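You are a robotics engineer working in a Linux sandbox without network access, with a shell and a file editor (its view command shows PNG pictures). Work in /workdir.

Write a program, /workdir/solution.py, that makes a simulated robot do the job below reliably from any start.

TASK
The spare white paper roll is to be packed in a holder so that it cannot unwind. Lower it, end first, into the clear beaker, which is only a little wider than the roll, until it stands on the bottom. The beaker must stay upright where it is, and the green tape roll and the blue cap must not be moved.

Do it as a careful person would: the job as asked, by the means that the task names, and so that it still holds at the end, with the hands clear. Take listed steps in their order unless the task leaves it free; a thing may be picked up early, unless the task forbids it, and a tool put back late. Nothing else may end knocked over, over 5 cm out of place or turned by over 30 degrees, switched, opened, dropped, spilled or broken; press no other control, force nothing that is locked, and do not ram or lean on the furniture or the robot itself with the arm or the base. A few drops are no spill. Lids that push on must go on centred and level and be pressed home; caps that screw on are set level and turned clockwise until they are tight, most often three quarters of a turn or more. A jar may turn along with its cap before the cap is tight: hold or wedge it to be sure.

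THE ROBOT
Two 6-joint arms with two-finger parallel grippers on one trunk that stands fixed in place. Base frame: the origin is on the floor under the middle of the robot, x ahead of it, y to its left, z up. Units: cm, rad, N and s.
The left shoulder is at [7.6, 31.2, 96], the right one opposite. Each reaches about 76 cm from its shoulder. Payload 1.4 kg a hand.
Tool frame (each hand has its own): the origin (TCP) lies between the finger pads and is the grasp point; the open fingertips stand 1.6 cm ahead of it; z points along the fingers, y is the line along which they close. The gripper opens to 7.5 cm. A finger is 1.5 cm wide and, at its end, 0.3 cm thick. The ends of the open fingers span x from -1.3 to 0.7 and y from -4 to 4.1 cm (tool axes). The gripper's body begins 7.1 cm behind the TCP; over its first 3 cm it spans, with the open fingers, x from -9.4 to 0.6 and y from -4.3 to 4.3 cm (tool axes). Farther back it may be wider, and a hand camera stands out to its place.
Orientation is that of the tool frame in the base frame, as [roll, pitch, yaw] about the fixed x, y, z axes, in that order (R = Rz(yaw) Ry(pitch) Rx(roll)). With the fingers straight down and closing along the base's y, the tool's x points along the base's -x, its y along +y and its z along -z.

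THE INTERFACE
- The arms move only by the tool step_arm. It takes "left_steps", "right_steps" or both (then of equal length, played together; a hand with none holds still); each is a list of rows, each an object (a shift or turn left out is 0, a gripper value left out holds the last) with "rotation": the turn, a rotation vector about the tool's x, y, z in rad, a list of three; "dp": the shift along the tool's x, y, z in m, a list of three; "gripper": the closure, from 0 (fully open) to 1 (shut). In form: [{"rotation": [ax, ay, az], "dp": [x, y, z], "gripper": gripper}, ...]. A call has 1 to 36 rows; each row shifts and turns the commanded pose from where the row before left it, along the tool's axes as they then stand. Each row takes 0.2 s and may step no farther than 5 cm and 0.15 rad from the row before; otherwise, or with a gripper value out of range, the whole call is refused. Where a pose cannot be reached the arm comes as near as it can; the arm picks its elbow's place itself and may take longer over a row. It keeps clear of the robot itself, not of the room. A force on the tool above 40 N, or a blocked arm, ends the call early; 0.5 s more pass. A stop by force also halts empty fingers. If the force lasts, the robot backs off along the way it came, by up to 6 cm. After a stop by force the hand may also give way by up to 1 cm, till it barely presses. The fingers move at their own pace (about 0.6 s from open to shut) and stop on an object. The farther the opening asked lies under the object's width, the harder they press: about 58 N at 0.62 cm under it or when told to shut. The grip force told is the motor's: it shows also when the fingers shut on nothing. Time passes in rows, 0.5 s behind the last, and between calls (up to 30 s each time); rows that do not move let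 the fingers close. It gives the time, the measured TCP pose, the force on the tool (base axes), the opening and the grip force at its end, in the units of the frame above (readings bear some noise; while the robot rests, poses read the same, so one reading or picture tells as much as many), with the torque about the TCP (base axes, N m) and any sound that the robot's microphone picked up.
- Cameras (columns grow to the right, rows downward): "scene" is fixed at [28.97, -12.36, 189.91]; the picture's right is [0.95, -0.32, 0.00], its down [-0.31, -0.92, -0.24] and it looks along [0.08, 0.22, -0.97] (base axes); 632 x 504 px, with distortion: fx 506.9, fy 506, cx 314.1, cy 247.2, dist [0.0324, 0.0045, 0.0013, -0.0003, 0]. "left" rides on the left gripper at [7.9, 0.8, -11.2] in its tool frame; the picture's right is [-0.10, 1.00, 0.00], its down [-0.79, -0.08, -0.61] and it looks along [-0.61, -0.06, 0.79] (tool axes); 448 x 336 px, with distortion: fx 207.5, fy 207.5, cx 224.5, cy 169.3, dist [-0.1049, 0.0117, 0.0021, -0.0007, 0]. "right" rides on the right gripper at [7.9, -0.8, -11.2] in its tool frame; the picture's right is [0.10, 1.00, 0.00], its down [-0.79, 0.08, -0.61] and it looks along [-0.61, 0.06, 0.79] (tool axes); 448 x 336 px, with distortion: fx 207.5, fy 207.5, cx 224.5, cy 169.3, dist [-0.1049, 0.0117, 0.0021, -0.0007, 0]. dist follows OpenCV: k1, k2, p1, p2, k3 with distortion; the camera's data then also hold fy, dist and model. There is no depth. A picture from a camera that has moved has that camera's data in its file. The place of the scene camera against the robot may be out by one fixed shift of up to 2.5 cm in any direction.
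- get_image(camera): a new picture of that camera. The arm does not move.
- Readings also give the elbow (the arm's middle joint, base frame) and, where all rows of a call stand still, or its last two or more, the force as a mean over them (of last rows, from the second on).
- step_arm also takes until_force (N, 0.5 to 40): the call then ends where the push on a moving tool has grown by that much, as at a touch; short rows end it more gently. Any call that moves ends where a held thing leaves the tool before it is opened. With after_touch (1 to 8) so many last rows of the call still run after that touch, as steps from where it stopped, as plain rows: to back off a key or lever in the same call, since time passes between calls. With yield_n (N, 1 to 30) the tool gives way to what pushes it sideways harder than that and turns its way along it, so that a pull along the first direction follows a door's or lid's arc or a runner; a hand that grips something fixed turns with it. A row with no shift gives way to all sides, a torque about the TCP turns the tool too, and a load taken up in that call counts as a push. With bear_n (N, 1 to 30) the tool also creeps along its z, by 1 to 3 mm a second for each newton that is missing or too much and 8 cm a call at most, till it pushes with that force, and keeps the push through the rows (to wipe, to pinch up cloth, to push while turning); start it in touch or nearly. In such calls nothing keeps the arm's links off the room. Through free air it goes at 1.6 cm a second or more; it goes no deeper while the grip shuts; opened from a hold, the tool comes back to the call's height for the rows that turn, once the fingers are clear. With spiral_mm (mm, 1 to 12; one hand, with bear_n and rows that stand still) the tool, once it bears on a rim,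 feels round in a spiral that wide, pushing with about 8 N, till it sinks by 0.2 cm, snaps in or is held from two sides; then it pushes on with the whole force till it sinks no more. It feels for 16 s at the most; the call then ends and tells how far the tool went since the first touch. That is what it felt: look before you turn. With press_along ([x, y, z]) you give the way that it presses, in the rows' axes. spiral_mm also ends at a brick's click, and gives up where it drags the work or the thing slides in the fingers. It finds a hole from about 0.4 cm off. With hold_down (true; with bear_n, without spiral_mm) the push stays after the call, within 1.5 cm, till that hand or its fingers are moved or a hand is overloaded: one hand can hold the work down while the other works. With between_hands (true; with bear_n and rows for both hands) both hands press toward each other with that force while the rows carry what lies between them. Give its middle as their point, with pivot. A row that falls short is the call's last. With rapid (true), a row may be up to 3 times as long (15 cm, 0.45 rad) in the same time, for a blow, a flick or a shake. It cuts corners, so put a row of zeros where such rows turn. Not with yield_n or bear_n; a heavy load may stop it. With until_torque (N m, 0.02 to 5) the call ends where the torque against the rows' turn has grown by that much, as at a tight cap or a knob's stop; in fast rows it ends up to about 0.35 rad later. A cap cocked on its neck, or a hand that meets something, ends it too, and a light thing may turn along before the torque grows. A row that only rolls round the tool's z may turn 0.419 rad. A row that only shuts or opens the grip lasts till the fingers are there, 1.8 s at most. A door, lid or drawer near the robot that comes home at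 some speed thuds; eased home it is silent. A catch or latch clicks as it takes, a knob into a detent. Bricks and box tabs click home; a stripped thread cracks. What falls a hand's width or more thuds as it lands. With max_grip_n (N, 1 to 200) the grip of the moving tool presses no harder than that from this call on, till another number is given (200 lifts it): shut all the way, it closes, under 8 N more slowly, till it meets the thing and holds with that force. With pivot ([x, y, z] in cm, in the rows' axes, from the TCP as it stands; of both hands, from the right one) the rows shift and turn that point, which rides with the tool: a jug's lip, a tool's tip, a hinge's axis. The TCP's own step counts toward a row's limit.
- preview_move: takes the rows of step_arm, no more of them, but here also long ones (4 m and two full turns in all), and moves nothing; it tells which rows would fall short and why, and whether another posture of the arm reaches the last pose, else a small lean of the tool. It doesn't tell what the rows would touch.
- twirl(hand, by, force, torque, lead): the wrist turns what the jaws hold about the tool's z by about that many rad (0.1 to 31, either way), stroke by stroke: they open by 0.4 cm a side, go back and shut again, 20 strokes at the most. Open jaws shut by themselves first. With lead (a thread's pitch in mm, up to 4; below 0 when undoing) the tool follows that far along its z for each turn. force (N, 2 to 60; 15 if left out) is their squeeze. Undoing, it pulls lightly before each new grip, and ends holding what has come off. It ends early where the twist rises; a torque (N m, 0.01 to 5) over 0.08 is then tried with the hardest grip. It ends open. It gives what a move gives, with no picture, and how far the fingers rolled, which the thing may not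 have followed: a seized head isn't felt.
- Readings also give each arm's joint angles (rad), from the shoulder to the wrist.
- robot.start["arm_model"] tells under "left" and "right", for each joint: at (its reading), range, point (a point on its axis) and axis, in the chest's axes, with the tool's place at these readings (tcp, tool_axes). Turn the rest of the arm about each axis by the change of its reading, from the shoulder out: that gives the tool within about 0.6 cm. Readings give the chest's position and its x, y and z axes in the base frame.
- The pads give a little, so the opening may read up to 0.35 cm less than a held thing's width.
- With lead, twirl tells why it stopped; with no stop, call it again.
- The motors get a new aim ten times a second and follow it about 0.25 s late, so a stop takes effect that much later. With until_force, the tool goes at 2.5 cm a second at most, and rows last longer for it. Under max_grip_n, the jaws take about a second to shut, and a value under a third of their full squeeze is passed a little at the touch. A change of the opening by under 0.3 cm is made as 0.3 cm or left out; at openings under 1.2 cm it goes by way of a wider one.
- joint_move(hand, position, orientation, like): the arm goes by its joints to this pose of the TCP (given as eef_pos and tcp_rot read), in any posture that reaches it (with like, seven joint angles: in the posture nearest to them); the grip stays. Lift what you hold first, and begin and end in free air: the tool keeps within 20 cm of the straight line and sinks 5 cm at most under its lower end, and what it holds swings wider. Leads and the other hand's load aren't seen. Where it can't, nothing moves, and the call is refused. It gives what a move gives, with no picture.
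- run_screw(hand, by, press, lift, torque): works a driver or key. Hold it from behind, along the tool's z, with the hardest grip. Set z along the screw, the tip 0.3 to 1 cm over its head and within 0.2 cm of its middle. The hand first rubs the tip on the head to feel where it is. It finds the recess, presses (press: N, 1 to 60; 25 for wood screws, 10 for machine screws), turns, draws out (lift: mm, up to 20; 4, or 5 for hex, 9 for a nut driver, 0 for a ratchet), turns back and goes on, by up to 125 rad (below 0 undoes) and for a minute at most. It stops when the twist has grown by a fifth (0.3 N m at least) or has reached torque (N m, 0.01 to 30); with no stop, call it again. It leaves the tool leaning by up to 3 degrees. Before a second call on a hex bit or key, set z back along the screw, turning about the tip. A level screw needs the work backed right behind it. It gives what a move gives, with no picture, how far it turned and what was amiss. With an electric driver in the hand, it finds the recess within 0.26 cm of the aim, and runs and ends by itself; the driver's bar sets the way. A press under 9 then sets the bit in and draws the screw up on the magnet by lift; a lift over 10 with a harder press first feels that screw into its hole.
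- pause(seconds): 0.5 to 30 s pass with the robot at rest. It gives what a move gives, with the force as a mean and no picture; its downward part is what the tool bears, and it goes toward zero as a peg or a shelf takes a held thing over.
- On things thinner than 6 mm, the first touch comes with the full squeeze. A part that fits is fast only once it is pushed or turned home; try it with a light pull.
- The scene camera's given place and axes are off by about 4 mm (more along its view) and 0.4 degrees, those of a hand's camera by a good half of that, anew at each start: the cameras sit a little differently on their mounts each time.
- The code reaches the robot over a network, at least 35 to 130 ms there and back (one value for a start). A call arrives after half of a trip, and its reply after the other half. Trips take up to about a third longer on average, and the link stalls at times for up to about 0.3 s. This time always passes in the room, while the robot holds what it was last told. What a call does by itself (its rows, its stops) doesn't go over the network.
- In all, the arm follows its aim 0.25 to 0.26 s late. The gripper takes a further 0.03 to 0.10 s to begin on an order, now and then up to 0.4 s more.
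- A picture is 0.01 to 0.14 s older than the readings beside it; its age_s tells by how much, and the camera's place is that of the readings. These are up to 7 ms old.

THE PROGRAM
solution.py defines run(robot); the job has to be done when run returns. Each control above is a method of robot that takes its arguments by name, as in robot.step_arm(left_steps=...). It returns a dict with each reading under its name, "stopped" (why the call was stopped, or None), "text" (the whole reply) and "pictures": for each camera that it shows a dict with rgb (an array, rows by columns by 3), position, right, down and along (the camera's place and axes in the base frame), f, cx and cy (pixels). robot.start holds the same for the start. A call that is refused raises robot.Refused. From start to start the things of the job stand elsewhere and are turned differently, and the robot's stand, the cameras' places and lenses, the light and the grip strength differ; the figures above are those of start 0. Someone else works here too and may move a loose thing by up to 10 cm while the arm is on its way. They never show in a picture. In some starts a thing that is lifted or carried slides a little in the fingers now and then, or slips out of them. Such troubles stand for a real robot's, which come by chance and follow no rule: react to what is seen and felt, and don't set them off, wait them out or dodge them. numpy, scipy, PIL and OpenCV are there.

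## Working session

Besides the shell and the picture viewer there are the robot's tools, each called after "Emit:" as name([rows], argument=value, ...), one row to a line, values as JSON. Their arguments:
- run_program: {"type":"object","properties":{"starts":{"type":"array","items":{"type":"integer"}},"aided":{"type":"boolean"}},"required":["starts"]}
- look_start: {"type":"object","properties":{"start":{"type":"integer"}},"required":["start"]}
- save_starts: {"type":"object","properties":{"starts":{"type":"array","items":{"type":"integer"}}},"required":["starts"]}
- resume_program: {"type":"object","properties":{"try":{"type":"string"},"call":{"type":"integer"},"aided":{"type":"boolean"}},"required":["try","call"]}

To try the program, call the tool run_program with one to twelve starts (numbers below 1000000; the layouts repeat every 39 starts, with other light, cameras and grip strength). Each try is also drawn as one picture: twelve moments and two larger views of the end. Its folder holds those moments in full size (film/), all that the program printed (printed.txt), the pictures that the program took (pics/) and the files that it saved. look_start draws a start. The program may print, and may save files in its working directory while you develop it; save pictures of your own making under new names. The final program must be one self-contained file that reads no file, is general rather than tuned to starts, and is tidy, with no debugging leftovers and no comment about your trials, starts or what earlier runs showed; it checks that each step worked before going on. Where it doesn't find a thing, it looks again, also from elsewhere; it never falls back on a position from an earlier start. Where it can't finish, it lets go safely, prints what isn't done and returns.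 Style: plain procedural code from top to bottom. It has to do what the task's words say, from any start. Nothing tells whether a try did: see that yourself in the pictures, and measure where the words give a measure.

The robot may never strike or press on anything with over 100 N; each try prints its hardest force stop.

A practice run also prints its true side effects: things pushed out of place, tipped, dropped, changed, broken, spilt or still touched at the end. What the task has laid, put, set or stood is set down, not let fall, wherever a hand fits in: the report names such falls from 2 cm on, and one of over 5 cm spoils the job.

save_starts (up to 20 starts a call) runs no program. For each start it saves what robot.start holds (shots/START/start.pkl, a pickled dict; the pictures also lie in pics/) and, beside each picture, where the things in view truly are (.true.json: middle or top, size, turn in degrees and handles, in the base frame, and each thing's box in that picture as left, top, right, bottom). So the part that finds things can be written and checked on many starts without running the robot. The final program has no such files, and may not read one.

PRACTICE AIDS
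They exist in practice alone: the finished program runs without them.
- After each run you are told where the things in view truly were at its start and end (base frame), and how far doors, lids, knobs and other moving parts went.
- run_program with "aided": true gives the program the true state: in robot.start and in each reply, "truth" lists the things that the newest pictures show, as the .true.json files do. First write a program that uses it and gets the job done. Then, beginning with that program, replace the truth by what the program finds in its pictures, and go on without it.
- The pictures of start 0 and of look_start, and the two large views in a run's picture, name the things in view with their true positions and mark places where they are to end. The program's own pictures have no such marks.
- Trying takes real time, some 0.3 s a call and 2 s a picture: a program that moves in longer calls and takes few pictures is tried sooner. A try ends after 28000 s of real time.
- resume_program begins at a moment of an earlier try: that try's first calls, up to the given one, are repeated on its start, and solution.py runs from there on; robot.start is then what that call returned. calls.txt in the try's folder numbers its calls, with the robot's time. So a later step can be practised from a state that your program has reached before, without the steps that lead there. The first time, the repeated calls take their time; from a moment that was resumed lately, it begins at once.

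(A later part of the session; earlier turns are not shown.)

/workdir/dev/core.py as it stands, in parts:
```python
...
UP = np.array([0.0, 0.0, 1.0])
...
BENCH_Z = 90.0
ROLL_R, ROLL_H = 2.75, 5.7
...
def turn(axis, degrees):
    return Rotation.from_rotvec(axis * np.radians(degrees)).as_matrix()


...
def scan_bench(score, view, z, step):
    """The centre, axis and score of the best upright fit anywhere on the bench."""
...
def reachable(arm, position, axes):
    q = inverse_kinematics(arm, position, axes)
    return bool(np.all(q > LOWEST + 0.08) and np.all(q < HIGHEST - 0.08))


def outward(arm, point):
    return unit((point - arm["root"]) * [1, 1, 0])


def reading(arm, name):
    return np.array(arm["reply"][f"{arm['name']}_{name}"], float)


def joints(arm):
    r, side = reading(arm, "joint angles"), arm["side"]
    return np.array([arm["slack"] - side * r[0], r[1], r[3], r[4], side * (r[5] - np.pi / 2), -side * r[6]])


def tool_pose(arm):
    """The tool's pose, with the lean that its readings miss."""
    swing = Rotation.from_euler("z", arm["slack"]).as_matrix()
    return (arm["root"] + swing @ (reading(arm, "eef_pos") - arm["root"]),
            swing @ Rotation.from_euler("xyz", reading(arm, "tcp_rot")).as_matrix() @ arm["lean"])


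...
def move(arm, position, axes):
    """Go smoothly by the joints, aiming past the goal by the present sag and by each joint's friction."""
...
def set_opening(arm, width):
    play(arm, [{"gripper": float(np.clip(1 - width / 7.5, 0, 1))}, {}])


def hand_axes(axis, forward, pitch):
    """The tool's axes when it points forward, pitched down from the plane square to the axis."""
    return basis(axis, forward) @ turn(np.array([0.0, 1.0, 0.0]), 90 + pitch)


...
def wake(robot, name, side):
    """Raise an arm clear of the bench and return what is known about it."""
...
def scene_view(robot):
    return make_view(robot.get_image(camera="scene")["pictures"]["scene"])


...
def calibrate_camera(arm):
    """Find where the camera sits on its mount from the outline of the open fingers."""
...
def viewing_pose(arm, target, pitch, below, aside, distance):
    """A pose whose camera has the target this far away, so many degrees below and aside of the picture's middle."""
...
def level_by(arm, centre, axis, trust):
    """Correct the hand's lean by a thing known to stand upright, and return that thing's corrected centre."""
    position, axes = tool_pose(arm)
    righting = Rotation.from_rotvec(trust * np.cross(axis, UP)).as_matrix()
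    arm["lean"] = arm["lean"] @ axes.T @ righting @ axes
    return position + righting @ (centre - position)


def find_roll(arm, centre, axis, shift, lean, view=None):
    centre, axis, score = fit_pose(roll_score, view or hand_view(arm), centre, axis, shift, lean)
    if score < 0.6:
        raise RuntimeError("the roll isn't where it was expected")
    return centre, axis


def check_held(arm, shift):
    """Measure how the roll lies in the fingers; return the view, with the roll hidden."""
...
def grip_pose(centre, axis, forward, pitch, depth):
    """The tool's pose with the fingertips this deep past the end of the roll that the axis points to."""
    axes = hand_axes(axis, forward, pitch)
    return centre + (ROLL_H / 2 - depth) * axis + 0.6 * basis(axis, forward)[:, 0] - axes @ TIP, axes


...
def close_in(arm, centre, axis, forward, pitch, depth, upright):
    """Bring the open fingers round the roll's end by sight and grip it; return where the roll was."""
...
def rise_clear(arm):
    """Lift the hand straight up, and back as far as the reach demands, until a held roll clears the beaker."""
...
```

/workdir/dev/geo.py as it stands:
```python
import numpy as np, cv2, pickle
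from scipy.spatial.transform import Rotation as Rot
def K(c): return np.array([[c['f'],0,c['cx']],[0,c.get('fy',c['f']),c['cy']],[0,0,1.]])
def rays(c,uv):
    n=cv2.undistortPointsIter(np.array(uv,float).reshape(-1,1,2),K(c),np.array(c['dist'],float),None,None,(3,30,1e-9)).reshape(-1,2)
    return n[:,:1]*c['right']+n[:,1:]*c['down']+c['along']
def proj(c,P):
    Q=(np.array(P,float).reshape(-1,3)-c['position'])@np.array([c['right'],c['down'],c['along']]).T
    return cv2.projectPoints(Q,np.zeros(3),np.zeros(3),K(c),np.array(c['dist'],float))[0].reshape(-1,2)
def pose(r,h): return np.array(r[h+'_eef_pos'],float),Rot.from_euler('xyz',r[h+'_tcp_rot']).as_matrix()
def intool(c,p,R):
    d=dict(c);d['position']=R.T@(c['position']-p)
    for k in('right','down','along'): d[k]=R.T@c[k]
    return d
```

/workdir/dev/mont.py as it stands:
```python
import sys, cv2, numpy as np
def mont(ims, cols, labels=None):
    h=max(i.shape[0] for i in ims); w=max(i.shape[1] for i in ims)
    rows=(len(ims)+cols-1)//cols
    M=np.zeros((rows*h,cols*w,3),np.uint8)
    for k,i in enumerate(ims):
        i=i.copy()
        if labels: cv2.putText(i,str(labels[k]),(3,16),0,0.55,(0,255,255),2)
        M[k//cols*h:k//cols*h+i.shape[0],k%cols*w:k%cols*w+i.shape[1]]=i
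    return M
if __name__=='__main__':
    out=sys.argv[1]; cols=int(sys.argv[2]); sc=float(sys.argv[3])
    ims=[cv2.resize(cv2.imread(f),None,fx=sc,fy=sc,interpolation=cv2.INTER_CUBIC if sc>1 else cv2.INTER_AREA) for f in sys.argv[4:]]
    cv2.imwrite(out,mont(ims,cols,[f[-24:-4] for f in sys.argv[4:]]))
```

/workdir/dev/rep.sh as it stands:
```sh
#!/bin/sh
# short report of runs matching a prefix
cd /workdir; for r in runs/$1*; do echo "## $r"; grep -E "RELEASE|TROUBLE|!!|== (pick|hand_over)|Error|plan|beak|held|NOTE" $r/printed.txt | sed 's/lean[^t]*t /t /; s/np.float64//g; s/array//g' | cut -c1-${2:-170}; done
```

Emit:
run_program(starts=[1,2,3,4,5,12], aided=true)

```text
start 1: the program ran to its end; ended at 170 s after 69 calls; force stops 0; side effects: roll is still touched; picture: runs/011_start1/film.png
truly, at the start (base frame, cm): paper roll middle [68.6, 13.3, 92.8], turned 155.0 degrees; lab beaker middle [69.1, -7.9, 94.7], turned -24.0 degrees; insulating tape middle [74.9, 22.5, 90.9], turned -165.0 degrees; cap middle [73.5, 31.5, 91.3], turned -90.0 degrees; blue crate middle [60.5, -53.5, 95.2], turned -90.0 degrees
truly, at the end (base frame, cm): paper roll middle [61.1, -10.8, 110.8], turned 31.0 degrees; lab beaker middle [69.1, -7.9, 94.7], turned -24.0 degrees; insulating tape middle [74.9, 22.5, 90.9], turned -165.0 degrees; cap middle [73.5, 31.5, 91.3], turned -90.0 degrees
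 0.08 -0.03 -0.11] daxis [ 0.   -0.01 -0.  ] err [ 0.16 -0.2   0.03]
  held left [ 1.67 -0.01  2.09] pitch 36.5 depth 1.65 w 5.39 lean [ 0.04 -0.47 -0.02] t 71.5
== hand_over 71.5
  fit#9 left roll s=1.55 at [ 52.78 -10.01 116.94] moved [-0.03 -0.14  0.03] daxis [ 0.03  0.01 -0.  ] err [-0.02 -0.71  0.74]
  held left [ 1.68 -0.01  2.24] pitch 37.7 depth 1.57 w 5.39 lean [ 0.04 -0.47 -0.02] t 84.4
  fit#10 right roll s=1.95 at [ 52.96  -9.31 116.91] moved [-0.04  0.69 -0.09] daxis [-0.08 -0.02 -0.01] err [0.16 0.09 0.61]
== close_in 95.5
  settle [ 52.45 -16.82 115.99] [0.11] first [-0.02 -0.04  0.1 ] last [-0.02 -0.04  0.1 ] F [ 4.7 -2.9  2.9] q3 1.15
  fit#11 right roll s=1.76 at [ 52.92  -9.33 117.06] moved [-0.04 -0.02  0.15] daxis [ 0.    0.01 -0.01] err [0.12 0.07 0.76]
  settle [ 53.6  -13.84 114.85] [0.38] first [-0.19  0.08  0.32] last [-0.19  0.08  0.32] F [ 5.4 -1.8  1.3] q3 1.24
  fit#12 right roll s=1.65 at [ 52.76  -9.43 117.15] moved [-0.16 -0.09  0.09] daxis [ 0.  0. -0.] err [-0.04 -0.03  0.85]
  settle [ 53.03 -12.14 116.06] [0.14] first [-0.06 -0.05  0.12] last [-0.06 -0.05  0.12] F [-2.5  0.  -3.3] q3 1.23
  fit#13 right roll s=1.72 at [ 52.72  -9.46 117.14] moved [-0.04 -0.03 -0.01] daxis [-0.01 -0.   -0.  ] err [-0.08 -0.06  0.74]
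  opening 6 5.98
  opening 0 5.35
  fit#14 right roll s=1.84 at [ 52.75  -9.43 117.22] moved [ 0.1  -0.03 -0.02] daxis [ 0.01 -0.    0.  ] err [-0.05 -0.03  0.82]
  held right [2.17 0.02 1.87] pitch 25.3 depth 1.27 w 5.35 lean [0. 0. 0.] t 111.0
  opening 7.5 7.49
  fit#15 right roll s=1.53 at [ 51.4  -25.55 107.95] moved [0.03 0.   0.01] daxis [ 0.01 -0.   -0.  ] err [0.3  0.25 0.65]
  held right [2.15 0.02 1.9 ] pitch 24.8 depth 1.28 w 5.35 lean [0. 0. 0.] t 148.3
== find_rim 148.3
  fit#16 right roll s=1.21 at [ 63.45 -19.37 105.46] moved [-0.04 -0.01 -0.  ] daxis [-0.01  0.    0.  ] err [0.05 0.43 0.76]
  held right [2.17 0.02 1.86] pitch 25.1 depth 1.28 w 5.35 lean [0. 0. 0.] t 154.7
  fit#17 right beak s=1.67 at [ 71.33  -6.8  103.16] moved [2.16 1.42 3.43] daxis [ 0.12 -0.03 -0.01] err [2.05 1.18 3.66]
  fit#18 right roll s=1.15 at [ 61.48 -10.29 111.7 ] moved [ 0.03  0.01 -0.01] daxis [ 0.02  0.01 -0.  ] err [0.38 0.51 0.9 ]
  held right [2.16 0.02 1.89] pitch 24.1 depth 1.27 w 5.35 lean [ 1.11 -5.85 -2.3 ] t 164.0
  fit#19 right beak s=0.74 at [ 72.22  -6.23 104.97] moved [0.38 0.68 1.16] daxis [-0.01  0.03 -0.  ] err [2.94 1.75 5.47]
TROUBLE the beaker isn't where it was expected
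  opening 7.5 7.49

start 2: the program ran to its end; ended at 116 s after 65 calls; force stops 0; side effects: none; picture: runs/011_start2/film.png
truly, at the start (base frame, cm): paper roll middle [55.2, 20.2, 92.8], turned 53.0 degrees; lab beaker middle [64.2, 1.2, 94.7], turned 41.0 degrees; insulating tape middle [76.2, 29.3, 90.9], turned -66.0 degrees; cap middle [54.6, 36.5, 91.3], turned -90.0 degrees; blue crate middle [60.5, -48.5, 95.2], turned -90.0 degrees
truly, at the end (base frame, cm): paper roll middle [64.5, 1.2, 93.2], turned 38.0 degrees; lab beaker middle [64.2, 1.2, 94.7], turned 42.0 degrees; insulating tape middle [76.2, 29.3, 90.9], turned -66.0 degrees; cap middle [54.6, 36.5, 91.3], turned -90.0 degrees; blue crate middle [60.5, -48.5, 95.2], turned -90.0 degrees
 0 5.37
  fit#6 left roll s=1.17 at [55.04 19.8  94.14] moved [ 0.05 -0.2  -0.02] daxis [ 0.02 -0.01 -0.  ] err [-0.16 -0.3   1.24]
  held left [ 2.36 -0.02  2.02] pitch 33.4 depth 1.11 w 5.37 lean [-0.94  4.13  0.99] t 49.1
  fit#7 left roll s=1.33 at [ 54.87  19.87 107.69] moved [-0.03  0.    0.01] daxis [-0. -0.  0.] err [-0.13 -0.33  1.39]
  held left [ 2.37 -0.02  1.99] pitch 33.7 depth 1.12 w 5.37 lean [-0.94  4.13  0.99] t 55.9
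== find_rim 55.9
  fit#8 left roll s=1.39 at [ 60.41  12.1  107.24] moved [-0.02 -0.01 -0.03] daxis [ 0.03  0.   -0.  ] err [-0.19 -0.4   1.44]
  held left [ 2.4  -0.04  1.99] pitch 32.0 depth 1.07 w 5.37 lean [-0.94  4.13  0.99] t 61.9
  fit#9 left beak s=1.62 at [ 63.93   1.6  101.19] moved [0.14 0.47 0.33] daxis [ 0.    0.01 -0.  ] err [-0.43  0.27  1.69]
  fit#10 left roll s=1.49 at [ 62.69   1.26 106.51] moved [0.01 0.02 0.02] daxis [-0.01 -0.01 -0.  ] err [-0.01 -0.54  1.81]
  held left [ 2.39 -0.02  1.98] pitch 32.5 depth 1.10 w 5.37 lean [-1.25  4.15  1.48] t 69.7
  fit#11 left beak s=1.46 at [ 64.03   0.88 101.33] moved [ 0.07 -0.81  0.23] daxis [ 0.01  0.   -0.  ] err [-0.32 -0.45  1.83]
== lower_in 69.7
  settle [ 63.65   1.16 108.86] [0.53, 0.28] first [ 0.26 -0.19 -0.42] last [-0.16  0.22 -0.04] F [ 9.5 -5.9  2.5] q3 0.44
  settle [ 63.69   1.14 108.36] [0.14] first [ 0.11  0.09 -0.02] last [ 0.11  0.09 -0.02] F [-10.7   5.3  -5.9] q3 0.48
  settle [ 63.74   1.12 107.87] [0.67, 0.5, 0.44, 0.78, 0.54, 0.46] first [ 0.03  0.12 -0.66] last [ 0.    0.09 -0.45] F [ 3.5 -1.3 -1.1] q3 0.46
  settle [ 63.74   1.12 107.27] [0.14] first [0.12 0.01 0.06] last [0.12 0.01 0.06] F [-1.6  0.3 -2.2] q3 0.49
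  settle [ 63.74   1.12 106.57] [0.41, 0.52, 0.5, 0.21] first [-0.12 -0.03 -0.4 ] last [-0.15 -0.14 -0.02] F [-13.8   7.   -6.8] q3 0.64
  settle [ 63.74   1.12 105.77] [0.9, 0.36] first [-0.08 -0.02 -0.9 ] last [ 0.05  0.01 -0.36] F [-5.4  1.3 -5.8] q3 0.70
  settle [ 63.74   1.12 104.95] [0.2] first [-0.07  0.09  0.16] last [-0.07  0.09  0.16] F [ 8.8 -4.2  2.3] q3 0.78
  settle [ 63.74   1.12 104.13] [0.3] first [0.05 0.04 0.29] last [0.05 0.04 0.29] F [12.4 -6.2  3.8] q3 0.82
  settle [ 63.74   1.12 103.31] [0.52, 0.1] first [0.13 0.04 0.5 ] last [-0.05  0.09 -0.02] F [-8.   4.9 -5.3] q3 0.88
  settle [ 63.74   1.12 102.81] [0.16] first [ 0.1  -0.02 -0.12] last [ 0.1  -0.02 -0.12] F [-7.9  2.9 -4.1] q3 0.91
  RELEASE roll-rim [ 0.05  0.07 -1.5 ] tilts 2 0 fall 4.8
  opening 5.95 5.97
  opening 4.5 4.47
  opening 7.5 7.47

start 3: the program ran to its end; ended at 339 s after 170 calls; force stops 0; side effects: none; picture: runs/011_start3/film.png
truly, at the start (base frame, cm): paper roll middle [50.7, 15.8, 92.8], turned -145.0 degrees; lab beaker middle [69.4, 3.3, 94.7], turned 62.0 degrees; insulating tape middle [73.8, 31.9, 90.9], turned 117.0 degrees; cap middle [58.0, 31.8, 91.3], turned -90.0 degrees; blue crate middle [55.5, -48.5, 95.2], turned -90.0 degrees
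truly, at the end (base frame, cm): paper roll middle [50.5, 15.7, 92.8], turned -145.0 degrees; lab beaker middle [69.4, 3.3, 94.7], turned 62.0 degrees; insulating tape middle [73.8, 31.9, 90.9], turned 117.0 degrees; cap middle [58.0, 31.8, 91.3], turned -90.0 degrees; blue crate middle [55.5, -48.5, 95.2], turned -90.0 degrees
eft roll s=1.65 at [50.75 15.58 93.64] moved [-0.04 -0.03  0.09] daxis [-0. -0. -0.] err [ 0.05 -0.22  0.84]
TROUBLE the left hand doesn't get to its place
  opening 7.5 7.49
  opening 7.5 7.49
  scan#25 roll_score (array([50.19, 15.36, 92.85]), array([-0.,  0.,  1.]), np.float64(3.212171525612735)) err [-0.51 -0.44  0.05]
  scan#26 beaker_score (array([68.63,  3.07, 99.5 ]), array([0., 0., 1.]), np.float64(1.6369363729283393)) err [-0.87 -0.4  -0.  ]
== pick 265.9
  fit#27 left roll s=2.88 at [50.66 15.63 93.18] moved [0.47 0.27 0.33] daxis [ 0.    0.01 -0.  ] err [-0.04 -0.17  0.38]
  plan (array([ 0.95, -0.3 ,  0.  ]), 31, 1.15)
== close_in 282.9
  settle [47.34 16.77 99.81] [0.51] first [ 0.05 -0.   -0.51] last [ 0.05 -0.   -0.51] F [-2.   1.8  1.3] q3 2.19
  fit#28 left roll s=1.86 at [50.73 15.6  93.61] moved [ 0.06 -0.11  0.45] daxis [ 0.   -0.01 -0.  ] err [ 0.03 -0.2   0.81]
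  settle [50.27 15.73 98.77] [0.48, 0.42, 0.06] first [-0.07  0.14 -0.46] last [ 0.01 -0.06 -0.01] F [ 0.1 -0.8  2. ] q3 2.09
  fit#29 left roll s=1.66 at [50.73 15.55 93.61] moved [-0.   -0.03 -0.01] daxis [-0.   -0.01 -0.  ] err [ 0.03 -0.25  0.81]
  settle [50.26 15.68 96.61] [0.39, 0.4, 0.36, 0.37, 0.43, 0.54] first [-0.03 -0.02  0.39] last [-0.07 -0.02  0.53] F [-4.3  1.9 14.8] q3 2.15
  fit#30 left roll s=1.55 at [50.74 15.49 93.52] moved [ 0.02 -0.05 -0.09] daxis [ 0.01 -0.   -0.  ] err [ 0.04 -0.31  0.72]
  settle [50.29 15.64 96.51] [0.57, 0.54, 0.37, 0.33, 0.32, 0.3] first [-0.1   0.03  0.56] last [-0.03  0.05  0.3 ] F [-8.   2.9 22.1] q3 2.14
  fit#31 left roll s=1.48 at [50.82 15.5  93.34] moved [ 0.07  0.01 -0.18] daxis [ 0.01 -0.01 -0.  ] err [ 0.12 -0.3   0.54]
  settle [50.38 15.64 96.34] [0.47, 0.46, 0.45, 0.47, 0.48, 0.49] first [-0.11  0.09  0.45] last [-0.13  0.07  0.46] F [-11.4   2.1  19.8] q3 2.14
  fit#32 left roll s=1.49 at [50.82 15.48 93.35] moved [-0.02 -0.    0.  ] daxis [ 0.01 -0.   -0.  ] err [ 0.12 -0.32  0.55]
  opening 6 6.0
  opening 0 5.36
  fit#33 left roll s=1.55 at [50.84 15.47 93.34] moved [-0.    0.01  0.  ] daxis [ 0.02 -0.   -0.  ] err [ 0.14 -0.33  0.44]
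  held left [ 2.66 -0.05  2.28] pitch 29.2 depth 0.67 w 5.36 lean [-1.2   2.01  0.65] t 316.1
   !! stopped stopped in row 7 (left hand): the held thing left the tool; the commanded pose is now the measured one
TROUBLE the left arm was stopped: stopped in row 7 (left hand): the held thing left the tool; the commanded pose is now the measured one
  opening 7.5 7.49
  opening 7.5 7.49

start 4: the program ran to its end; ended at 100 s after 53 calls; force stops 0; side effects: none; picture: runs/011_start4/film.png
truly, at the start (base frame, cm): paper roll middle [57.1, 34.0, 92.8], turned 52.0 degrees; lab beaker middle [54.9, 16.1, 94.7], turned 179.0 degrees; insulating tape middle [73.6, 26.3, 90.9], turned -96.0 degrees; cap middle [58.0, 45.0, 91.3], turned -90.0 degrees; blue crate middle [55.5, -48.5, 95.2], turned -90.0 degrees
truly, at the end (base frame, cm): paper roll middle [54.5, 16.2, 93.2], turned 32.0 degrees; lab beaker middle [54.9, 16.1, 94.7], turned 179.0 degrees; insulating tape middle [73.6, 26.3, 90.9], turned -96.0 degrees; cap middle [58.0, 45.0, 91.3], turned -90.0 degrees; blue crate middle [55.5, -48.5, 95.2], turned -90.0 degrees
r [ 0.25 -0.02  0.61]
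  opening 6 6.01
  opening 0 5.38
  fit#6 left roll s=1.58 at [57.33 33.84 93.42] moved [-0.01 -0.11  0.13] daxis [-0.   -0.01 -0.  ] err [ 0.23 -0.06  0.52]
  held left [ 2.24 -0.02  2.15] pitch 39.7 depth 1.20 w 5.38 lean [ 0.21  2.47 -0.15] t 48.5
  fit#7 left roll s=1.49 at [ 57.31  33.82 107.8 ] moved [ 0.02 -0.   -0.04] daxis [ 0.01  0.01 -0.  ] err [ 0.21 -0.08  0.6 ]
  held left [ 2.26 -0.03  2.18] pitch 39.1 depth 1.16 w 5.38 lean [ 0.21  2.47 -0.15] t 55.9
== find_rim 55.9
  fit#8 left roll s=1.52 at [ 49.73  26.36 106.58] moved [-0.05 -0.    0.02] daxis [-0.   -0.01 -0.  ] err [ 0.23 -0.14  0.68]
  held left [ 2.27 -0.03  2.13] pitch 39.2 depth 1.18 w 5.38 lean [ 0.21  2.47 -0.15] t 62.6
  fit#9 left beak s=2.59 at [ 54.85  16.15 100.1 ] moved [-0.09 -0.12  0.04] daxis [-0.  0. -0.] err [0.15 0.05 0.6 ]
  fit#10 left roll s=1.57 at [ 54.03  15.85 104.71] moved [ 0.03 -0.01 -0.02] daxis [0. 0. 0.] err [ 0.23 -0.35  0.71]
  held left [ 2.26 -0.03  2.16] pitch 39.1 depth 1.16 w 5.38 lean [ 0.12  2.69 -0.04] t 69.0
  fit#11 left beak s=2.13 at [ 54.68  15.87 100.17] moved [-0.13 -0.31  0.11] daxis [ 0.01 -0.   -0.  ] err [-0.02 -0.24  0.67]
== lower_in 69.0
  settle [ 54.49  15.98 107.74] [0.25] first [-0.01 -0.18  0.17] last [-0.01 -0.18  0.17] F [-0.1 -0.4 -1.1] q3 1.38
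  settle [ 54.49  15.98 107.24] [0.51, 0.21] first [ 0.11 -0.    0.5 ] last [ 0.01 -0.1  -0.18] F [ 5.6 -1.8  1.9] q3 1.42
  settle [ 54.49  15.98 106.74] [0.15] first [ 0.01 -0.11 -0.1 ] last [ 0.01 -0.11 -0.1 ] F [ 2.2  0.4 -0.2] q3 1.43
  settle [ 54.49  15.98 106.14] [0.13] first [-0.02 -0.12 -0.05] last [-0.02 -0.12 -0.05] F [ 4.5 -0.9  1.2] q3 1.46
  settle [ 54.49  15.98 105.44] [0.13] first [-0.06 -0.11  0.02] last [-0.06 -0.11  0.02] F [ 5.4 -0.9  1.8] q3 1.49
  settle [ 54.49  15.98 104.64] [0.18] first [-0.07 -0.15 -0.06] last [-0.07 -0.15 -0.06] F [ 5.7 -2.4  1. ] q3 1.52
  settle [ 54.49  15.98 103.84] [0.17] first [-0.02 -0.17 -0.01] last [-0.02 -0.17 -0.01] F [ 0.7 -0.4  0.9] q3 1.55
  settle [ 54.49  15.98 103.05] [0.15] first [-0.03 -0.13  0.06] last [-0.03 -0.13  0.06] F [ 1.8 -0.6  2.3] q3 1.58
  settle [ 54.49  15.98 102.25] [0.17] first [-0.11 -0.05 -0.12] last [-0.11 -0.05 -0.12] F [ 1.  -1.4  0.4] q3 1.62
  settle [ 54.49  15.98 101.75] [0.23, 0.04] first [-0.04 -0.09  0.21] last [-0.02  0.02  0.04] F [-0.2 -0.6  0.8] q3 1.63
  RELEASE roll-rim [-0.2  0.1 -1.5] tilts 1 0 fall 4.8
  opening 5.95 5.74
  opening 4.5 4.46
  opening 7.5 7.46

start 5: the program ran to its end; ended at 72 s after 35 calls; force stops 0; side effects: roll is still touched; picture: runs/011_start5/film.png
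truly, at the start (base frame, cm): paper roll middle [56.8, 10.0, 92.8], turned 115.0 degrees; lab beaker middle [63.0, -2.4, 94.7], turned -171.0 degrees; insulating tape middle [80.8, 14.9, 90.9], turned -134.0 degrees; cap middle [63.0, 24.3, 91.3], turned -90.0 degrees; blue crate middle [60.5, -43.5, 95.2], turned -90.0 degrees
truly, at the end (base frame, cm): paper roll middle [47.9, 4.1, 115.6], turned 107.0 degrees; lab beaker middle [63.0, -2.4, 94.7], turned -171.0 degrees; insulating tape middle [80.8, 14.9, 90.9], turned -134.0 degrees; cap middle [63.0, 24.3, 91.3], turned -90.0 degrees; blue crate middle [60.5, -43.5, 95.2], turned -90.0 degrees
  camera [  7.91   0.66 -10.87]
  camera [  7.75  -0.95 -10.74]
  scan#0 roll_score (array([56.65,  9.41, 92.85]), array([-0., -0.,  1.]), np.float64(2.8434763751566834)) err [-0.15 -0.59  0.05]
  scan#1 beaker_score (array([62.74, -2.92, 99.5 ]), array([-0.,  0.,  1.]), np.float64(1.8806723232411433)) err [-0.07 -0.49  0.  ]
== pick 18.8
  fit#2 left roll s=2.73 at [55.84 12.03 88.83] moved [-0.81  2.63 -4.02] daxis [ 0.09 -0.09 -0.01] err [-0.96  2.03 -3.97]
  plan (array([ 0.94, -0.35,  0.  ]), 31, 1.15)
== close_in 38.7
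  settle [53.86 12.05 96.69] [0.13] first [-0.05  0.11  0.05] last [-0.05  0.11  0.05] F [-1.1  0.   2.2] q3 1.76
  fit#3 left roll s=1.82 at [58.16 10.63 89.76] moved [ 1.03 -0.19 -0.28] daxis [ 0.02 -0.03 -0.  ] err [ 1.36  0.63 -3.04]
  settle [57.74 10.71 94.96] [0.44, 0.19] first [-0.14  0.2  -0.37] last [ 0.12  0.08 -0.13] F [-9.2  3.1 -2.1] q3 1.56
  fit#4 left roll s=1.46 at [58.06 10.78 90.04] moved [-0.14  0.25  0.23] daxis [ 0.04 -0.03 -0.  ] err [ 1.26  0.78 -2.76]
  settle [57.67 10.9  93.04] [0.17] first [ 0.13 -0.09  0.06] last [ 0.13 -0.09  0.06] F [ 2.1 -1.2  1.7] q3 1.60
  fit#5 left roll s=1.42 at [58.37 10.64 90.04] moved [ 0.24 -0.09 -0.01] daxis [ 0.01 -0.01 -0.  ] err [ 1.57  0.64 -2.76]
  opening 6 6.01
  opening 0 5.33
  fit#6 left roll s=1.36 at [58.39 10.56 90.03] moved [-0.01 -0.03  0.  ] daxis [ 0.   -0.02 -0.  ] err [ 1.59  0.56 -2.87]
  held left [2.33 0.01 2.07] pitch 29.8 depth 1.07 w 5.33 lean [ 2.37 -7.95 -2.49] t 50.3
  fit#7 left roll s=1.37 at [ 58.2   10.54 107.83] moved [-0.11  0.05 -0.01] daxis [0. 0. 0.] err [ 1.6   0.64 -2.57]
  held left [2.4  0.01 1.97] pitch 29.6 depth 1.06 w 5.33 lean [ 2.37 -7.95 -2.49] t 58.5
== find_rim 58.5
  fit#8 left roll s=1.52 at [ 60.54  10.42 101.45] moved [-0.01  0.02 -0.  ] daxis [ 0.01  0.   -0.  ] err [ 1.54  0.72 -2.55]
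  held left [2.41 0.03 1.96] pitch 29.4 depth 1.05 w 5.33 lean [ 2.37 -7.95 -2.49] t 63.4
  fit#9 left beak s=2.60 at [ 66.26  -4.01 101.11] moved [ 1.79 -2.31  4.42] daxis [ 0.01 -0.11 -0.01] err [ 3.46 -1.58  1.61]
  fit#10 left roll s=1.48 at [ 49.86   4.96 113.41] moved [ 0.04 -0.04  0.  ] daxis [-0.  0.  0.] err [ 1.96  0.86 -2.19]
  held left [2.38 0.01 2.  ] pitch 29.6 depth 1.06 w 5.33 lean [  5.37 -10.18  -6.85] t 72.1
  fit#11 left beak s=0.95 at [ 65.94  -4.73 101.92] moved [-0.33 -0.46 -0.7 ] daxis [-0.    0.01 -0.  ] err [ 3.14 -2.3   2.42]
TROUBLE the beaker isn't where it was expected

start 12: the program ran to its end; ended at 186 s after 88 calls; force stops 0; side effects: roll is still touched; picture: runs/011_start12/film.png
truly, at the start (base frame, cm): paper roll middle [61.0, 14.4, 92.8], turned -151.0 degrees; lab beaker middle [78.0, -4.1, 94.7], turned -27.0 degrees; insulating tape middle [78.5, 9.8, 90.9], turned -14.0 degrees; cap middle [73.0, 21.5, 91.3], turned -90.0 degrees; blue crate middle [60.5, -63.5, 95.2], turned -90.0 degrees
truly, at the end (base frame, cm): paper roll middle [79.5, -4.6, 102.4], turned -24.0 degrees; lab beaker middle [78.1, -4.2, 94.8], turned -26.0 degrees; insulating tape middle [78.5, 9.8, 90.9], turned -14.0 degrees; cap middle [73.0, 21.5, 91.3], turned -90.0 degrees
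t#11 right roll s=1.64 at [ 53.62  -9.31 116.13] moved [ 0.04  0.01 -0.08] daxis [-0.   -0.    0.01] err [ 0.72  0.19 -0.07]
  settle [ 53.45 -11.76 115.9 ] [0.17] first [ 0.06  0.03 -0.16] last [ 0.06  0.03 -0.16] F [-6.  -1.  -4.6] q3 0.86
  fit#12 right roll s=1.59 at [ 53.37  -9.25 116.41] moved [-0.25  0.06  0.28] daxis [ 0.05  0.03 -0.04] err [0.47 0.25 0.21]
  settle [ 53.33 -11.68 116.05] [0.22, 0.07] first [ 0.06  0.09 -0.19] last [ 0.02 -0.02 -0.07] F [1.7 1.9 1. ] q3 0.92
  fit#13 right roll s=1.65 at [ 53.28  -9.25 116.5 ] moved [-0.09 -0.    0.09] daxis [ 0.    0.01 -0.01] err [0.38 0.25 0.3 ]
  opening 6 6.01
  opening 0 5.36
  fit#14 right roll s=1.61 at [ 53.31  -9.23 116.53] moved [ 0.15 -0.   -0.05] daxis [ 0.   -0.    0.01] err [0.41 0.37 0.23]
  held right [2.3  0.08 0.95] pitch -0.5 depth 1.09 w 5.36 lean [0. 0. 0.] t 102.0
  opening 7.5 7.5
  fit#15 right roll s=1.82 at [ 50.97 -25.59 108.53] moved [-0.05 -0.06 -0.  ] daxis [ 0.01  0.01 -0.01] err [0.37 0.11 0.63]
  held right [2.33 0.03 0.91] pitch -1.5 depth 1.05 w 5.36 lean [0. 0. 0.] t 133.5
== find_rim 133.5
  fit#16 right roll s=1.75 at [ 69.74 -17.05 106.68] moved [0.   0.   0.01] daxis [-0. -0.  0.] err [0.44 0.45 0.88]
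  held right [2.32 0.03 0.9 ] pitch -1.3 depth 1.07 w 5.36 lean [0. 0. 0.] t 143.2
  fit#17 right beak s=2.01 at [ 79.25  -4.1  100.94] moved [0.88 0.2  1.15] daxis [ 0.04  0.01 -0.  ] err [1.07 0.09 1.44]
  fit#18 right roll s=1.97 at [ 62.78  -9.63 111.37] moved [-0.02 -0.01 -0.02] daxis [ 0.01  0.01 -0.01] err [0.38 0.47 0.77]
  held right [2.35 0.03 0.89] pitch -2.0 depth 1.03 w 5.36 lean [ 0.02 -1.92 -0.03] t 149.4
  fit#19 right beak s=1.55 at [ 79.47  -3.87 101.05] moved [-0.04  0.18 -0.28] daxis [ 0.01 -0.   -0.  ] err [1.29 0.32 1.55]
== lower_in 149.4
  settle [ 77.91  -4.53 107.66] [0.39] first [-0.02  0.34 -0.2 ] last [-0.02  0.34 -0.2 ] F [-6.6 -1.6 -1.1] q3 0.39
  settle [ 77.95  -4.51 107.17] [0.54, 0.82, 1.91, 1.0, 0.27] first [ 0.11  0.2  -0.49] last [-0.1  -0.08 -0.24] F [ 5.2  2.6 -3.2] q3 0.46
  settle [ 78.03  -4.48 106.7 ] [0.32, 0.75, 0.15] first [-0.1  -0.09  0.29] last [ 0.1  -0.05  0.09] F [-0.3  0.3  0.3] q3 0.29
  settle [ 78.07  -4.47 106.11] [0.16] first [ 0.11 -0.08  0.08] last [ 0.11 -0.08  0.08] F [ 7.4  3.1 -1.5] q3 0.37
  settle [ 78.15  -4.44 105.43] [0.88, 0.54, 0.56, 0.63, 0.55, 0.59] first [-0.1  -0.15  0.86] last [ 0.   -0.13  0.57] F [1.9 1.  0.4] q3 0.41
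TROUBLE the right hand doesn't get to its place
  opening 7.5 7.5
```

```bash
cd /workdir; python3 dev/show.py '011_start1:17,19' '011_start5:2,9,11' '011_start12:17,19' '011_start2:11' -f; sh dev/rep.sh 011_start3 | head -40; sed -n 1,30p runs/011_start1/printed.txt | cut -c1-180
```

```text
## runs/011_start3
  scan#1 beaker_score (([68.64,  3.08, 99.5 ]), ([-0.,  0.,  1.]), (1.6704835021040167)) err [-0.85 -0.4  -0.  ]
== pick 19.9
  plan (([ 0.95, -0.31,  0.  ]), 31, 1.15)
TROUBLE the left hand doesn't get to its place
  scan#6 beaker_score (([68.64,  3.08, 99.5 ]), ([0., 0., 1.]), (1.6468443246704725)) err [-0.85 -0.4  -0.  ]
== pick 69.6
  plan (([ 0.95, -0.31,  0.  ]), 31, 1.15)
TROUBLE the left hand doesn't get to its place
  scan#11 beaker_score (([68.65,  3.08, 99.5 ]), ([0., 0., 1.]), (1.6631178031201217)) err [-0.85 -0.4  -0.  ]
== pick 119.9
  plan (([ 0.95, -0.3 ,  0.  ]), 31, 1.15)
TROUBLE the left hand doesn't get to its place
  scan#16 beaker_score (([68.62,  3.08, 99.5 ]), ([-0.,  0.,  1.]), (1.6372615003543094)) err [-0.87 -0.4   0.  ]
== pick 169.7
  plan (([ 0.95, -0.31,  0.  ]), 31, 1.15)
TROUBLE the left hand doesn't get to its place
  scan#21 beaker_score (([68.64,  3.08, 99.5 ]), ([0., 0., 1.]), (1.6535864694704994)) err [-0.85 -0.4   0.  ]
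== pick 217.4
  plan (([ 0.95, -0.3 ,  0.  ]), 31, 1.15)
TROUBLE the left hand doesn't get to its place
  scan#26 beaker_score (([68.63,  3.07, 99.5 ]), ([0., 0., 1.]), (1.6369363729283393)) err [-0.87 -0.4  -0.  ]
== pick 265.9
  plan (([ 0.95, -0.3 ,  0.  ]), 31, 1.15)
  held left [ 2.66 -0.05  2.28] pitch 29.2 depth 0.67 w 5.36 t 316.1
   !! stopped stopped in row 7 (left hand): the held thing left the tool; the commanded pose is now the measured one
TROUBLE the left arm was stopped: stopped in row 7 (left hand): the held thing left the tool; the commanded pose is now the measured one
  camera [  8.09   0.71 -11.1 ]
  camera [  7.79  -0.59 -11.01]
  scan#0 roll_score (array([67.55, 13.35, 92.85]), array([-0., -0.,  1.]), np.float64(3.161567499689118)) err [-1.05  0.05  0.05]
  scan#1 beaker_score (array([68.07, -7.9 , 99.5 ]), array([ 0., -0.,  1.]), np.float64(1.6836508217919108)) err [-1.21  0.08  0.  ]
== pick 18.5
  fit#2 left roll s=2.73 at [68.97 13.55 92.78] moved [ 1.42  0.2  -0.07] daxis [-0.01  0.   -0.  ] err [ 0.37  0.25 -0.02]
  plan (array([ 0.97, -0.25,  0.  ]), 40, 2.0)
== close_in 42.1
  settle [65.7  14.39 99.46] [0.69, 0.13] first [ 0.1  -0.15  0.66] last [-0.02  0.02 -0.13] F [-8.2  1.6 -2.7] q3 0.85
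  fit#3 left roll s=2.25 at [68.83 13.11 92.84] moved [-0.03 -0.45  0.18] daxis [-0.    0.01 -0.  ] err [ 0.23 -0.19  0.04]
  settle [68.56 13.21 98.13] [0.29] first [ 0.19  0.18 -0.11] last [ 0.19  0.18 -0.11] F [-4.4  1.6 -0.5] q3 0.37
  fit#4 left roll s=2.00 at [68.78 12.99 92.92] moved [-0.05 -0.15  0.09] daxis [-0. -0. -0.] err [ 0.18 -0.31  0.12]
  settle [68.51 13.05 95.22] [0.65, 0.72, 0.7, 0.49, 0.08] first [-0.18  0.15 -0.61] last [-0.07 -0.05 -0.  ] F [-9.1  2.2 -3.3] q3 0.70
  fit#5 left roll s=1.14 at [68.57 13.05 93.15] moved [-0.21  0.07  0.23] daxis [ 0.03  0.   -0.  ] err [-0.03 -0.25  0.35]
  settle [68.33 13.12 95.45] [0.12] first [-0.09 -0.    0.08] last [-0.09 -0.    0.08] F [-7.6  1.9 -2.9] q3 0.68
  fit#6 left roll s=1.33 at [68.64 13.05 93.08] moved [ 0.05 -0.   -0.08] daxis [ 0.01 -0.02 -0.  ] err [ 0.04 -0.25  0.28]
  opening 6 5.98
  opening 0 5.39
  fit#7 left roll s=1.28 at [68.7  13.   93.06] moved [ 0.02 -0.04 -0.06] daxis [ 0.04 -0.02 -0.  ] err [ 0.1  -0.3   0.26]
  held left [ 1.64 -0.    1.96] pitch 36.9 depth 1.76 w 5.39 lean [ 0.04 -0.47 -0.02] t 64.3
  fit#8 left roll s=1.41 at [ 60.06  15.4  108.23] moved [ 0.08 -0.03 -0.11] daxis [ 0.   -0.01 -0.  ] err [ 0.16 -0.2   0.03]
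  held left [ 1.67 -0.01  2.09] pitch 36.5 depth 1.65 w 5.39 lean [ 0.04 -0.47 -0.02] t 71.5
== hand_over 71.5
  fit#9 left roll s=1.55 at [ 52.78 -10.01 116.94] moved [-0.03 -0.14  0.03] daxis [ 0.03  0.01 -0.  ] err [-0.02 -0.71  0.74]
  held left [ 1.68 -0.01  2.24] pitch 37.7 depth 1.57 w 5.39 lean [ 0.04 -0.47 -0.02] t 84.4
  fit#10 right roll s=1.95 at [ 52.96  -9.31 116.91] moved [-0.04  0.69 -0.09] daxis [-0.08 -0.02 -0.01] err [0.16 0.09 0.61]
== close_in 95.5
  settle [ 52.45 -16.82 115.99] [0.11] first [-0.02 -0.04  0.1 ] last [-0.02 -0.04  0.1 ] F [ 4.7 -2.9  2.9] q3 1.15
  fit#11 right roll s=1.76 at [ 52.92  -9.33 117.06] moved [-0.04 -0.02  0.15] daxis [ 0.    0.01 -0.01] err [0.12 0.07 0.76]
  settle [ 53.6  -13.84 114.85] [0.38] first [-0.19  0.08  0.32] last [-0.19  0.08  0.32] F [ 5.4 -1.8  1.3] q3 1.24
```

View /workdir/dev/m.png

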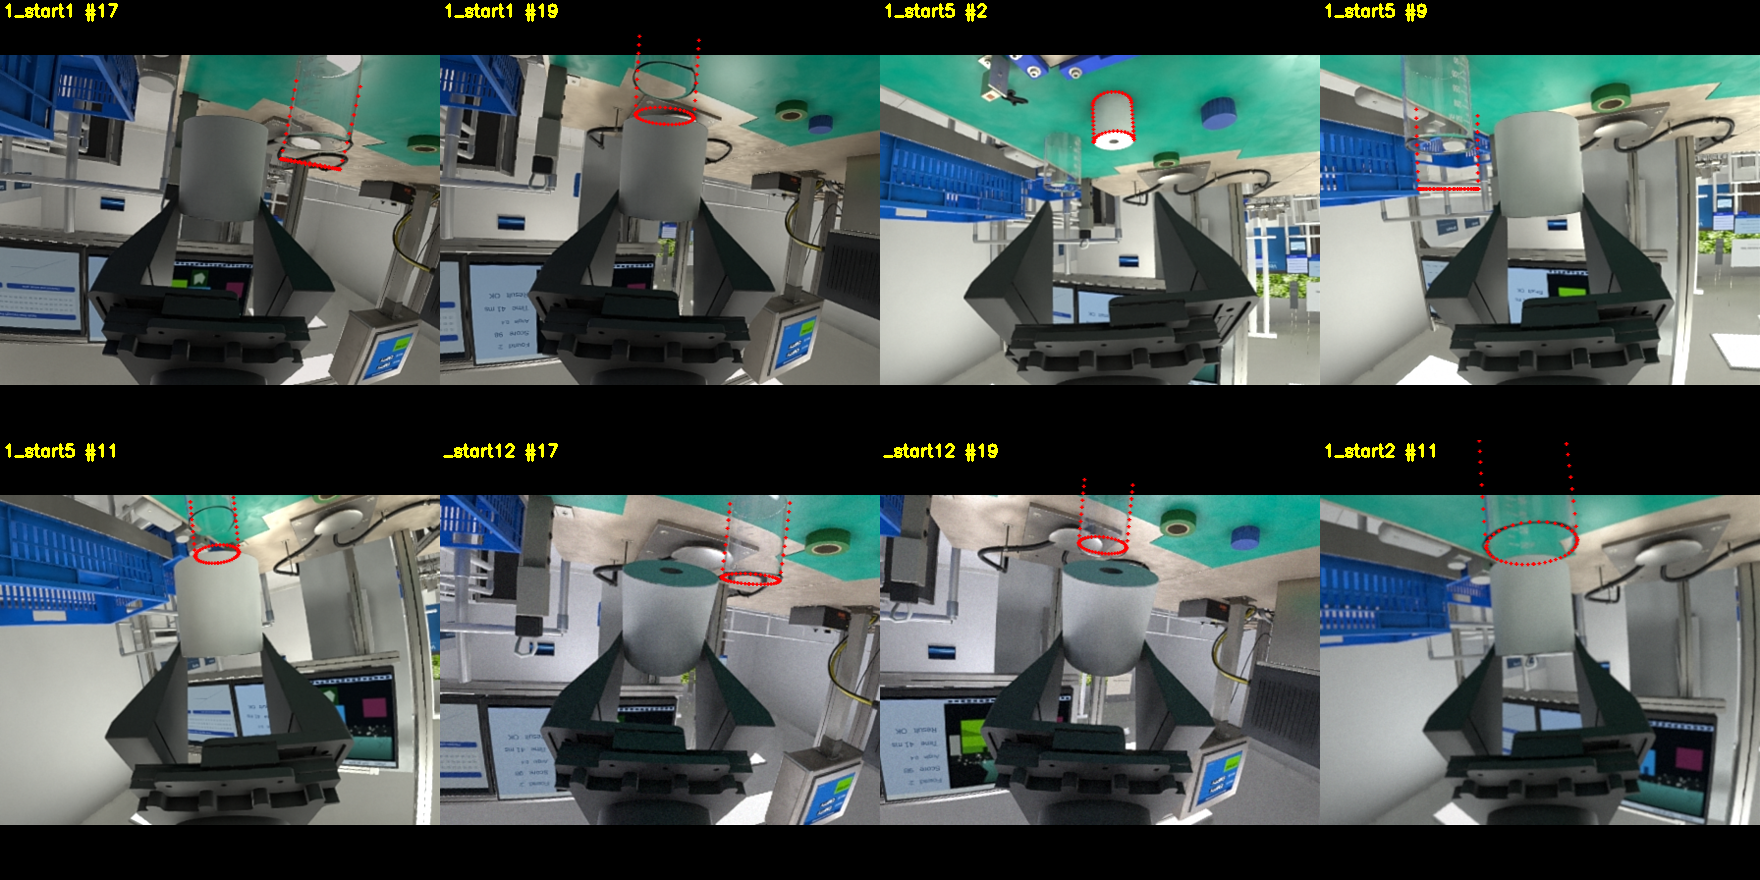

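```bash
cd /workdir; python3 - <<'E'
import pickle
L=pickle.load(open('runs/011_start12/log.pkl','rb'))
print(L[15]['truth'])
print(L[15]['pic'].keys())
E
cat dev/k3.py | head -40; cat dev/e6.py | head -60
```

```text
{'paper roll': {'name': 'paper roll', 'centre': [50.6, -25.7, 107.9], 'size': [5.5, 5.5, 5.7], 'yaw': -42.0, 'tilt': 147, 'foot_top_z': [103.4, 112.4]}, 'lab beaker': {'name': 'lab beaker', 'centre': [78.0, -4.1, 94.7], 'size': [7.5, 7.1, 9.5], 'yaw': -27.0, 'tilt': 0, 'foot_top_z': [90.0, 99.5]}, 'insulating tape': {'name': 'insulating tape', 'centre': [78.5, 9.8, 90.9], 'size': [6.2, 6.2, 1.9], 'yaw': -14.0, 'tilt': 0, 'foot_top_z': [90.0, 91.9]}, 'cap': {'name': 'cap', 'centre': [73.0, 21.5, 91.3], 'size': [4.7, 4.7, 2.6], 'yaw': -90.0, 'tilt': 0, 'foot_top_z': [90.0, 92.6]}, 'blue crate': {'name': 'blue crate', 'centre': [60.5, -63.5, 95.2], 'size': [30.0, 40.0, 14.8], 'yaw': -90.0, 'tilt': 0, 'foot_top_z': [87.8, 102.6]}}
dict_keys(['position', 'right', 'down', 'along', 'f', 'cx', 'cy', 'fy', 'dist', 'model', 'age_s', 'rgb'])
import sys,pickle,json;sys.path.insert(0,'dev')
from ho import *
from geo import pose
np.set_printoptions(precision=4,suppress=True,linewidth=160)
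def fk(side,q):
    pit=q[1]+q[2]+q[3]-np.pi/2
    r=2+26.4*np.sin(q[1])+25.22*np.sin(q[1]+q[2]-.2402)+7.4*np.cos(pit)
    z=26.4*np.cos(q[1])+25.22*np.cos(q[1]+q[2]-.2402)-7.4*np.sin(pit)
    R=Rot.from_euler('ZY',[q[0],pit+np.pi/2]).as_matrix()@Rot.from_euler('XZ',[-q[4],q[5]]).as_matrix()
    return np.array([6+r*np.cos(q[0]),30*side+r*np.sin(q[0]),96+z])+R@[4.4,0,16.63],R
q=np.array([.3,.4,1.2,.3,.5,-.7]);print(ik(1,*fk(1,q)))
E=[];D=[]
for run in ('003_start14','004_start27'):
    for e in pickle.load(open(f'runs/{run}/log.pkl','rb')):
        for h,s in(('left',1),('right',-1)):
            j=np.array(e['last'][h+'_joint angles']);p,R=pose(e['last'],h);E.append(np.r_[ik(s,p,R),j[[0,1,3,4,5,6]]])
E=np.array(E)
for k in range(6):print(np.polyfit(E[:,6+k],E[:,k],1),np.std(E[:,k]-np.polyval(np.polyfit(E[:,6+k],E[:,k],1),E[:,6+k])))
UP=np.array([0,0,1.]);TIP=np.array([.55,0,1.6])
def grip(c,ax,f,a,d):
    a=np.radians(a);x=-np.cos(a)*ax-np.sin(a)*f;z=np.cos(a)*f-np.sin(a)*ax;R=np.column_stack([x,np.cross(z,x),z])
    return c+(2.85-d)*ax+.5*f-R@TIP,R
LO[2]=.42
res=[]
for x in (40,44,48):
 for y in (-8,-4,0,4):
  for z in (112,116,120):
   for tau in (0,15,30,45,60):
    for ang in range(-70,1,10):
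     for rho in (-20,0,20):
        T=Rot.from_euler('yx',[tau,rho],degrees=True).as_matrix()
        ax=T@[np.cos(np.radians(ang)),np.sin(np.radians(ang)),0];f=np.cross(ax,T@UP);H=np.array([x,y,z],float);m=9
        for b in (30,50):
            p,R=grip(H,-ax,f,b,2)
            for back in(0,8):
                q=ik(1,p-back*R[:,2],R);m=min(m,(q-LO).min(),(HI-q).min())
        for a in (0,40):
            p,R=grip(H,ax,-f,a,1)
            for back in(0,9):
                q=ik(-1,p-back*R[:,2],R);m=min(m,(q-LO).min(),(HI-q).min())

def run(robot):
    import pickle
    arm = wake(robot, "left", 1); calibrate_camera(arm)
    roll = scan_bench(roll_score, make_view(robot.start["pictures"]["scene"]), BENCH_Z + ROLL_H / 2, 0.7)[0]
    position, axes = viewing_pose(arm, roll, 50, 18, 0, 30)
    move(arm, position + 5 * UP, axes); move(arm, position, axes)
    roll = level_by(arm, *find_roll(arm, roll, UP, 4, 0.14), 0.9)
    p, axes = grip_pose(roll, UP, outward(arm, roll), 35, -2.5)
    settle(arm, p, axes)
    D = []
    def go(d, n=3, look=False, tag=""):
        aim = arm["aim"] + d
        path = [forward_kinematics(arm, arm["aim"] + d * s) for s in np.linspace(0, 1, n)]
        rows = [{"dp": (a.T @ (q - p) / 100).tolist(), "rotation": Rotation.from_matrix(a.T @ b).as_rotvec().tolist()} for (p, a), (q, b) in zip(path, path[1:])]
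        arm["aim"] = aim; play(arm, rows)
        P, A = tool_pose(arm); f = None
        if look: f = fit_pose(roll_score, hand_view(arm), roll, UP, 1.5, 0.08)
        D.append((tag, aim.copy(), joints(arm), inverse_kinematics(arm, P, A), P, f, reading(arm, "force")))
    for k in range(8): go(np.zeros(6), tag="zero")
    for j in range(6):
        for s, n in ((1, 5), (-1, 10), (1, 10), (-1, 5)):
            for k in range(n): go(np.eye(6)[j] * s * 0.004, look=(k == n - 1 and n == 10) , tag=f"j{j}")
    pickle.dump(D, open("d.pkl", "wb"))
```

```bash
cd /workdir; cat > dev/e7.py <<'E'

def run(robot):
    import pickle
    arm = wake(robot, "left", 1); calibrate_camera(arm)
    other = wake(robot, "right", -1)
    roll0 = scan_bench(roll_score, scene_view(robot), BENCH_Z + ROLL_H / 2, 0.7)[0]
    D = []
    def raw():
        return dict(j=joints(arm), slack=arm["slack"], pos=reading(arm, "eef_pos"), rot=reading(arm, "tcp_rot"), aim=arm["aim"].copy(), truth=_S["truth"], cam=arm["camera"], force=reading(arm, "force"))
    def log(tag, c, a):
        p, R = tool_pose(arm)
        D.append(dict(raw(), tag=tag, c=R.T @ (c - p), a=R.T @ a))
    position, axes = viewing_pose(arm, roll0, 50, 18, 0, 30)
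    move(arm, position + 5 * UP, axes); move(arm, position, axes)
    f = find_roll(arm, roll0, UP, 4, 0.14); log("look", *f)
    roll = level_by(arm, *f, 0.9)
    for pitch, below, aside, dist in ((70, 0, 0, 26), (70, 10, 25, 24), (70, 10, -25, 24), (35, 30, 25, 24), (35, 30, -25, 24), (35, 30, 0, 32), (50, 25, 0, 20)):
        pose = viewing_pose(arm, roll, pitch, below, aside, dist)
        if not reachable(arm, *pose): continue
        move(arm, pose[0] + 6 * UP, pose[1]); move(arm, *pose)
        try: log("look", *find_roll(arm, roll, UP, 2.5, 0.1))
        except RuntimeError: pass
    for attempt in range(4):
        try:
            forward = outward(arm, roll)
            position, axes = grip_pose(roll, UP, forward, 45, 2.6)
            move(arm, position + 9 * UP - 6 * forward, axes)
            roll = close_in(arm, roll, UP, forward, 45, 2.6, True)
            rise_clear(arm); check_held(arm, 1.5)
            break
        except RuntimeError as e:
            print("TROUBLE", e); set_opening(arm, 7.5); rise_clear(arm)
    rng = np.random.default_rng(1); n = 0
    try:
        while n < 26:
            sw = rng.uniform(-0.6, 0.1); fw = np.array([np.cos(sw), np.sin(sw), 0])
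            p = arm["root"] + fw * rng.uniform(42, 76) + UP * rng.uniform(17, 26)
            A = hand_axes(UP, turn(UP, rng.uniform(-20, 20) * (n > 12)) @ fw, rng.uniform(-5, 60)) @ turn(UP, rng.uniform(-80, 80) * (n > 18))
            if not reachable(arm, p, A): continue
            n += 1
            move(arm, p, A); check_held(arm, 1.5)
            D.append(dict(raw(), tag="held", c=arm["held"][0], a=arm["held"][1]))
    except RuntimeError as e: print("TROUBLE", e)
    pickle.dump(D, open("d.pkl", "wb"))
E
cat dev/core.py dev/e7.py dev/wrap.py > solution.py; python3 -c "import solution"
```

```text
(no output)
```

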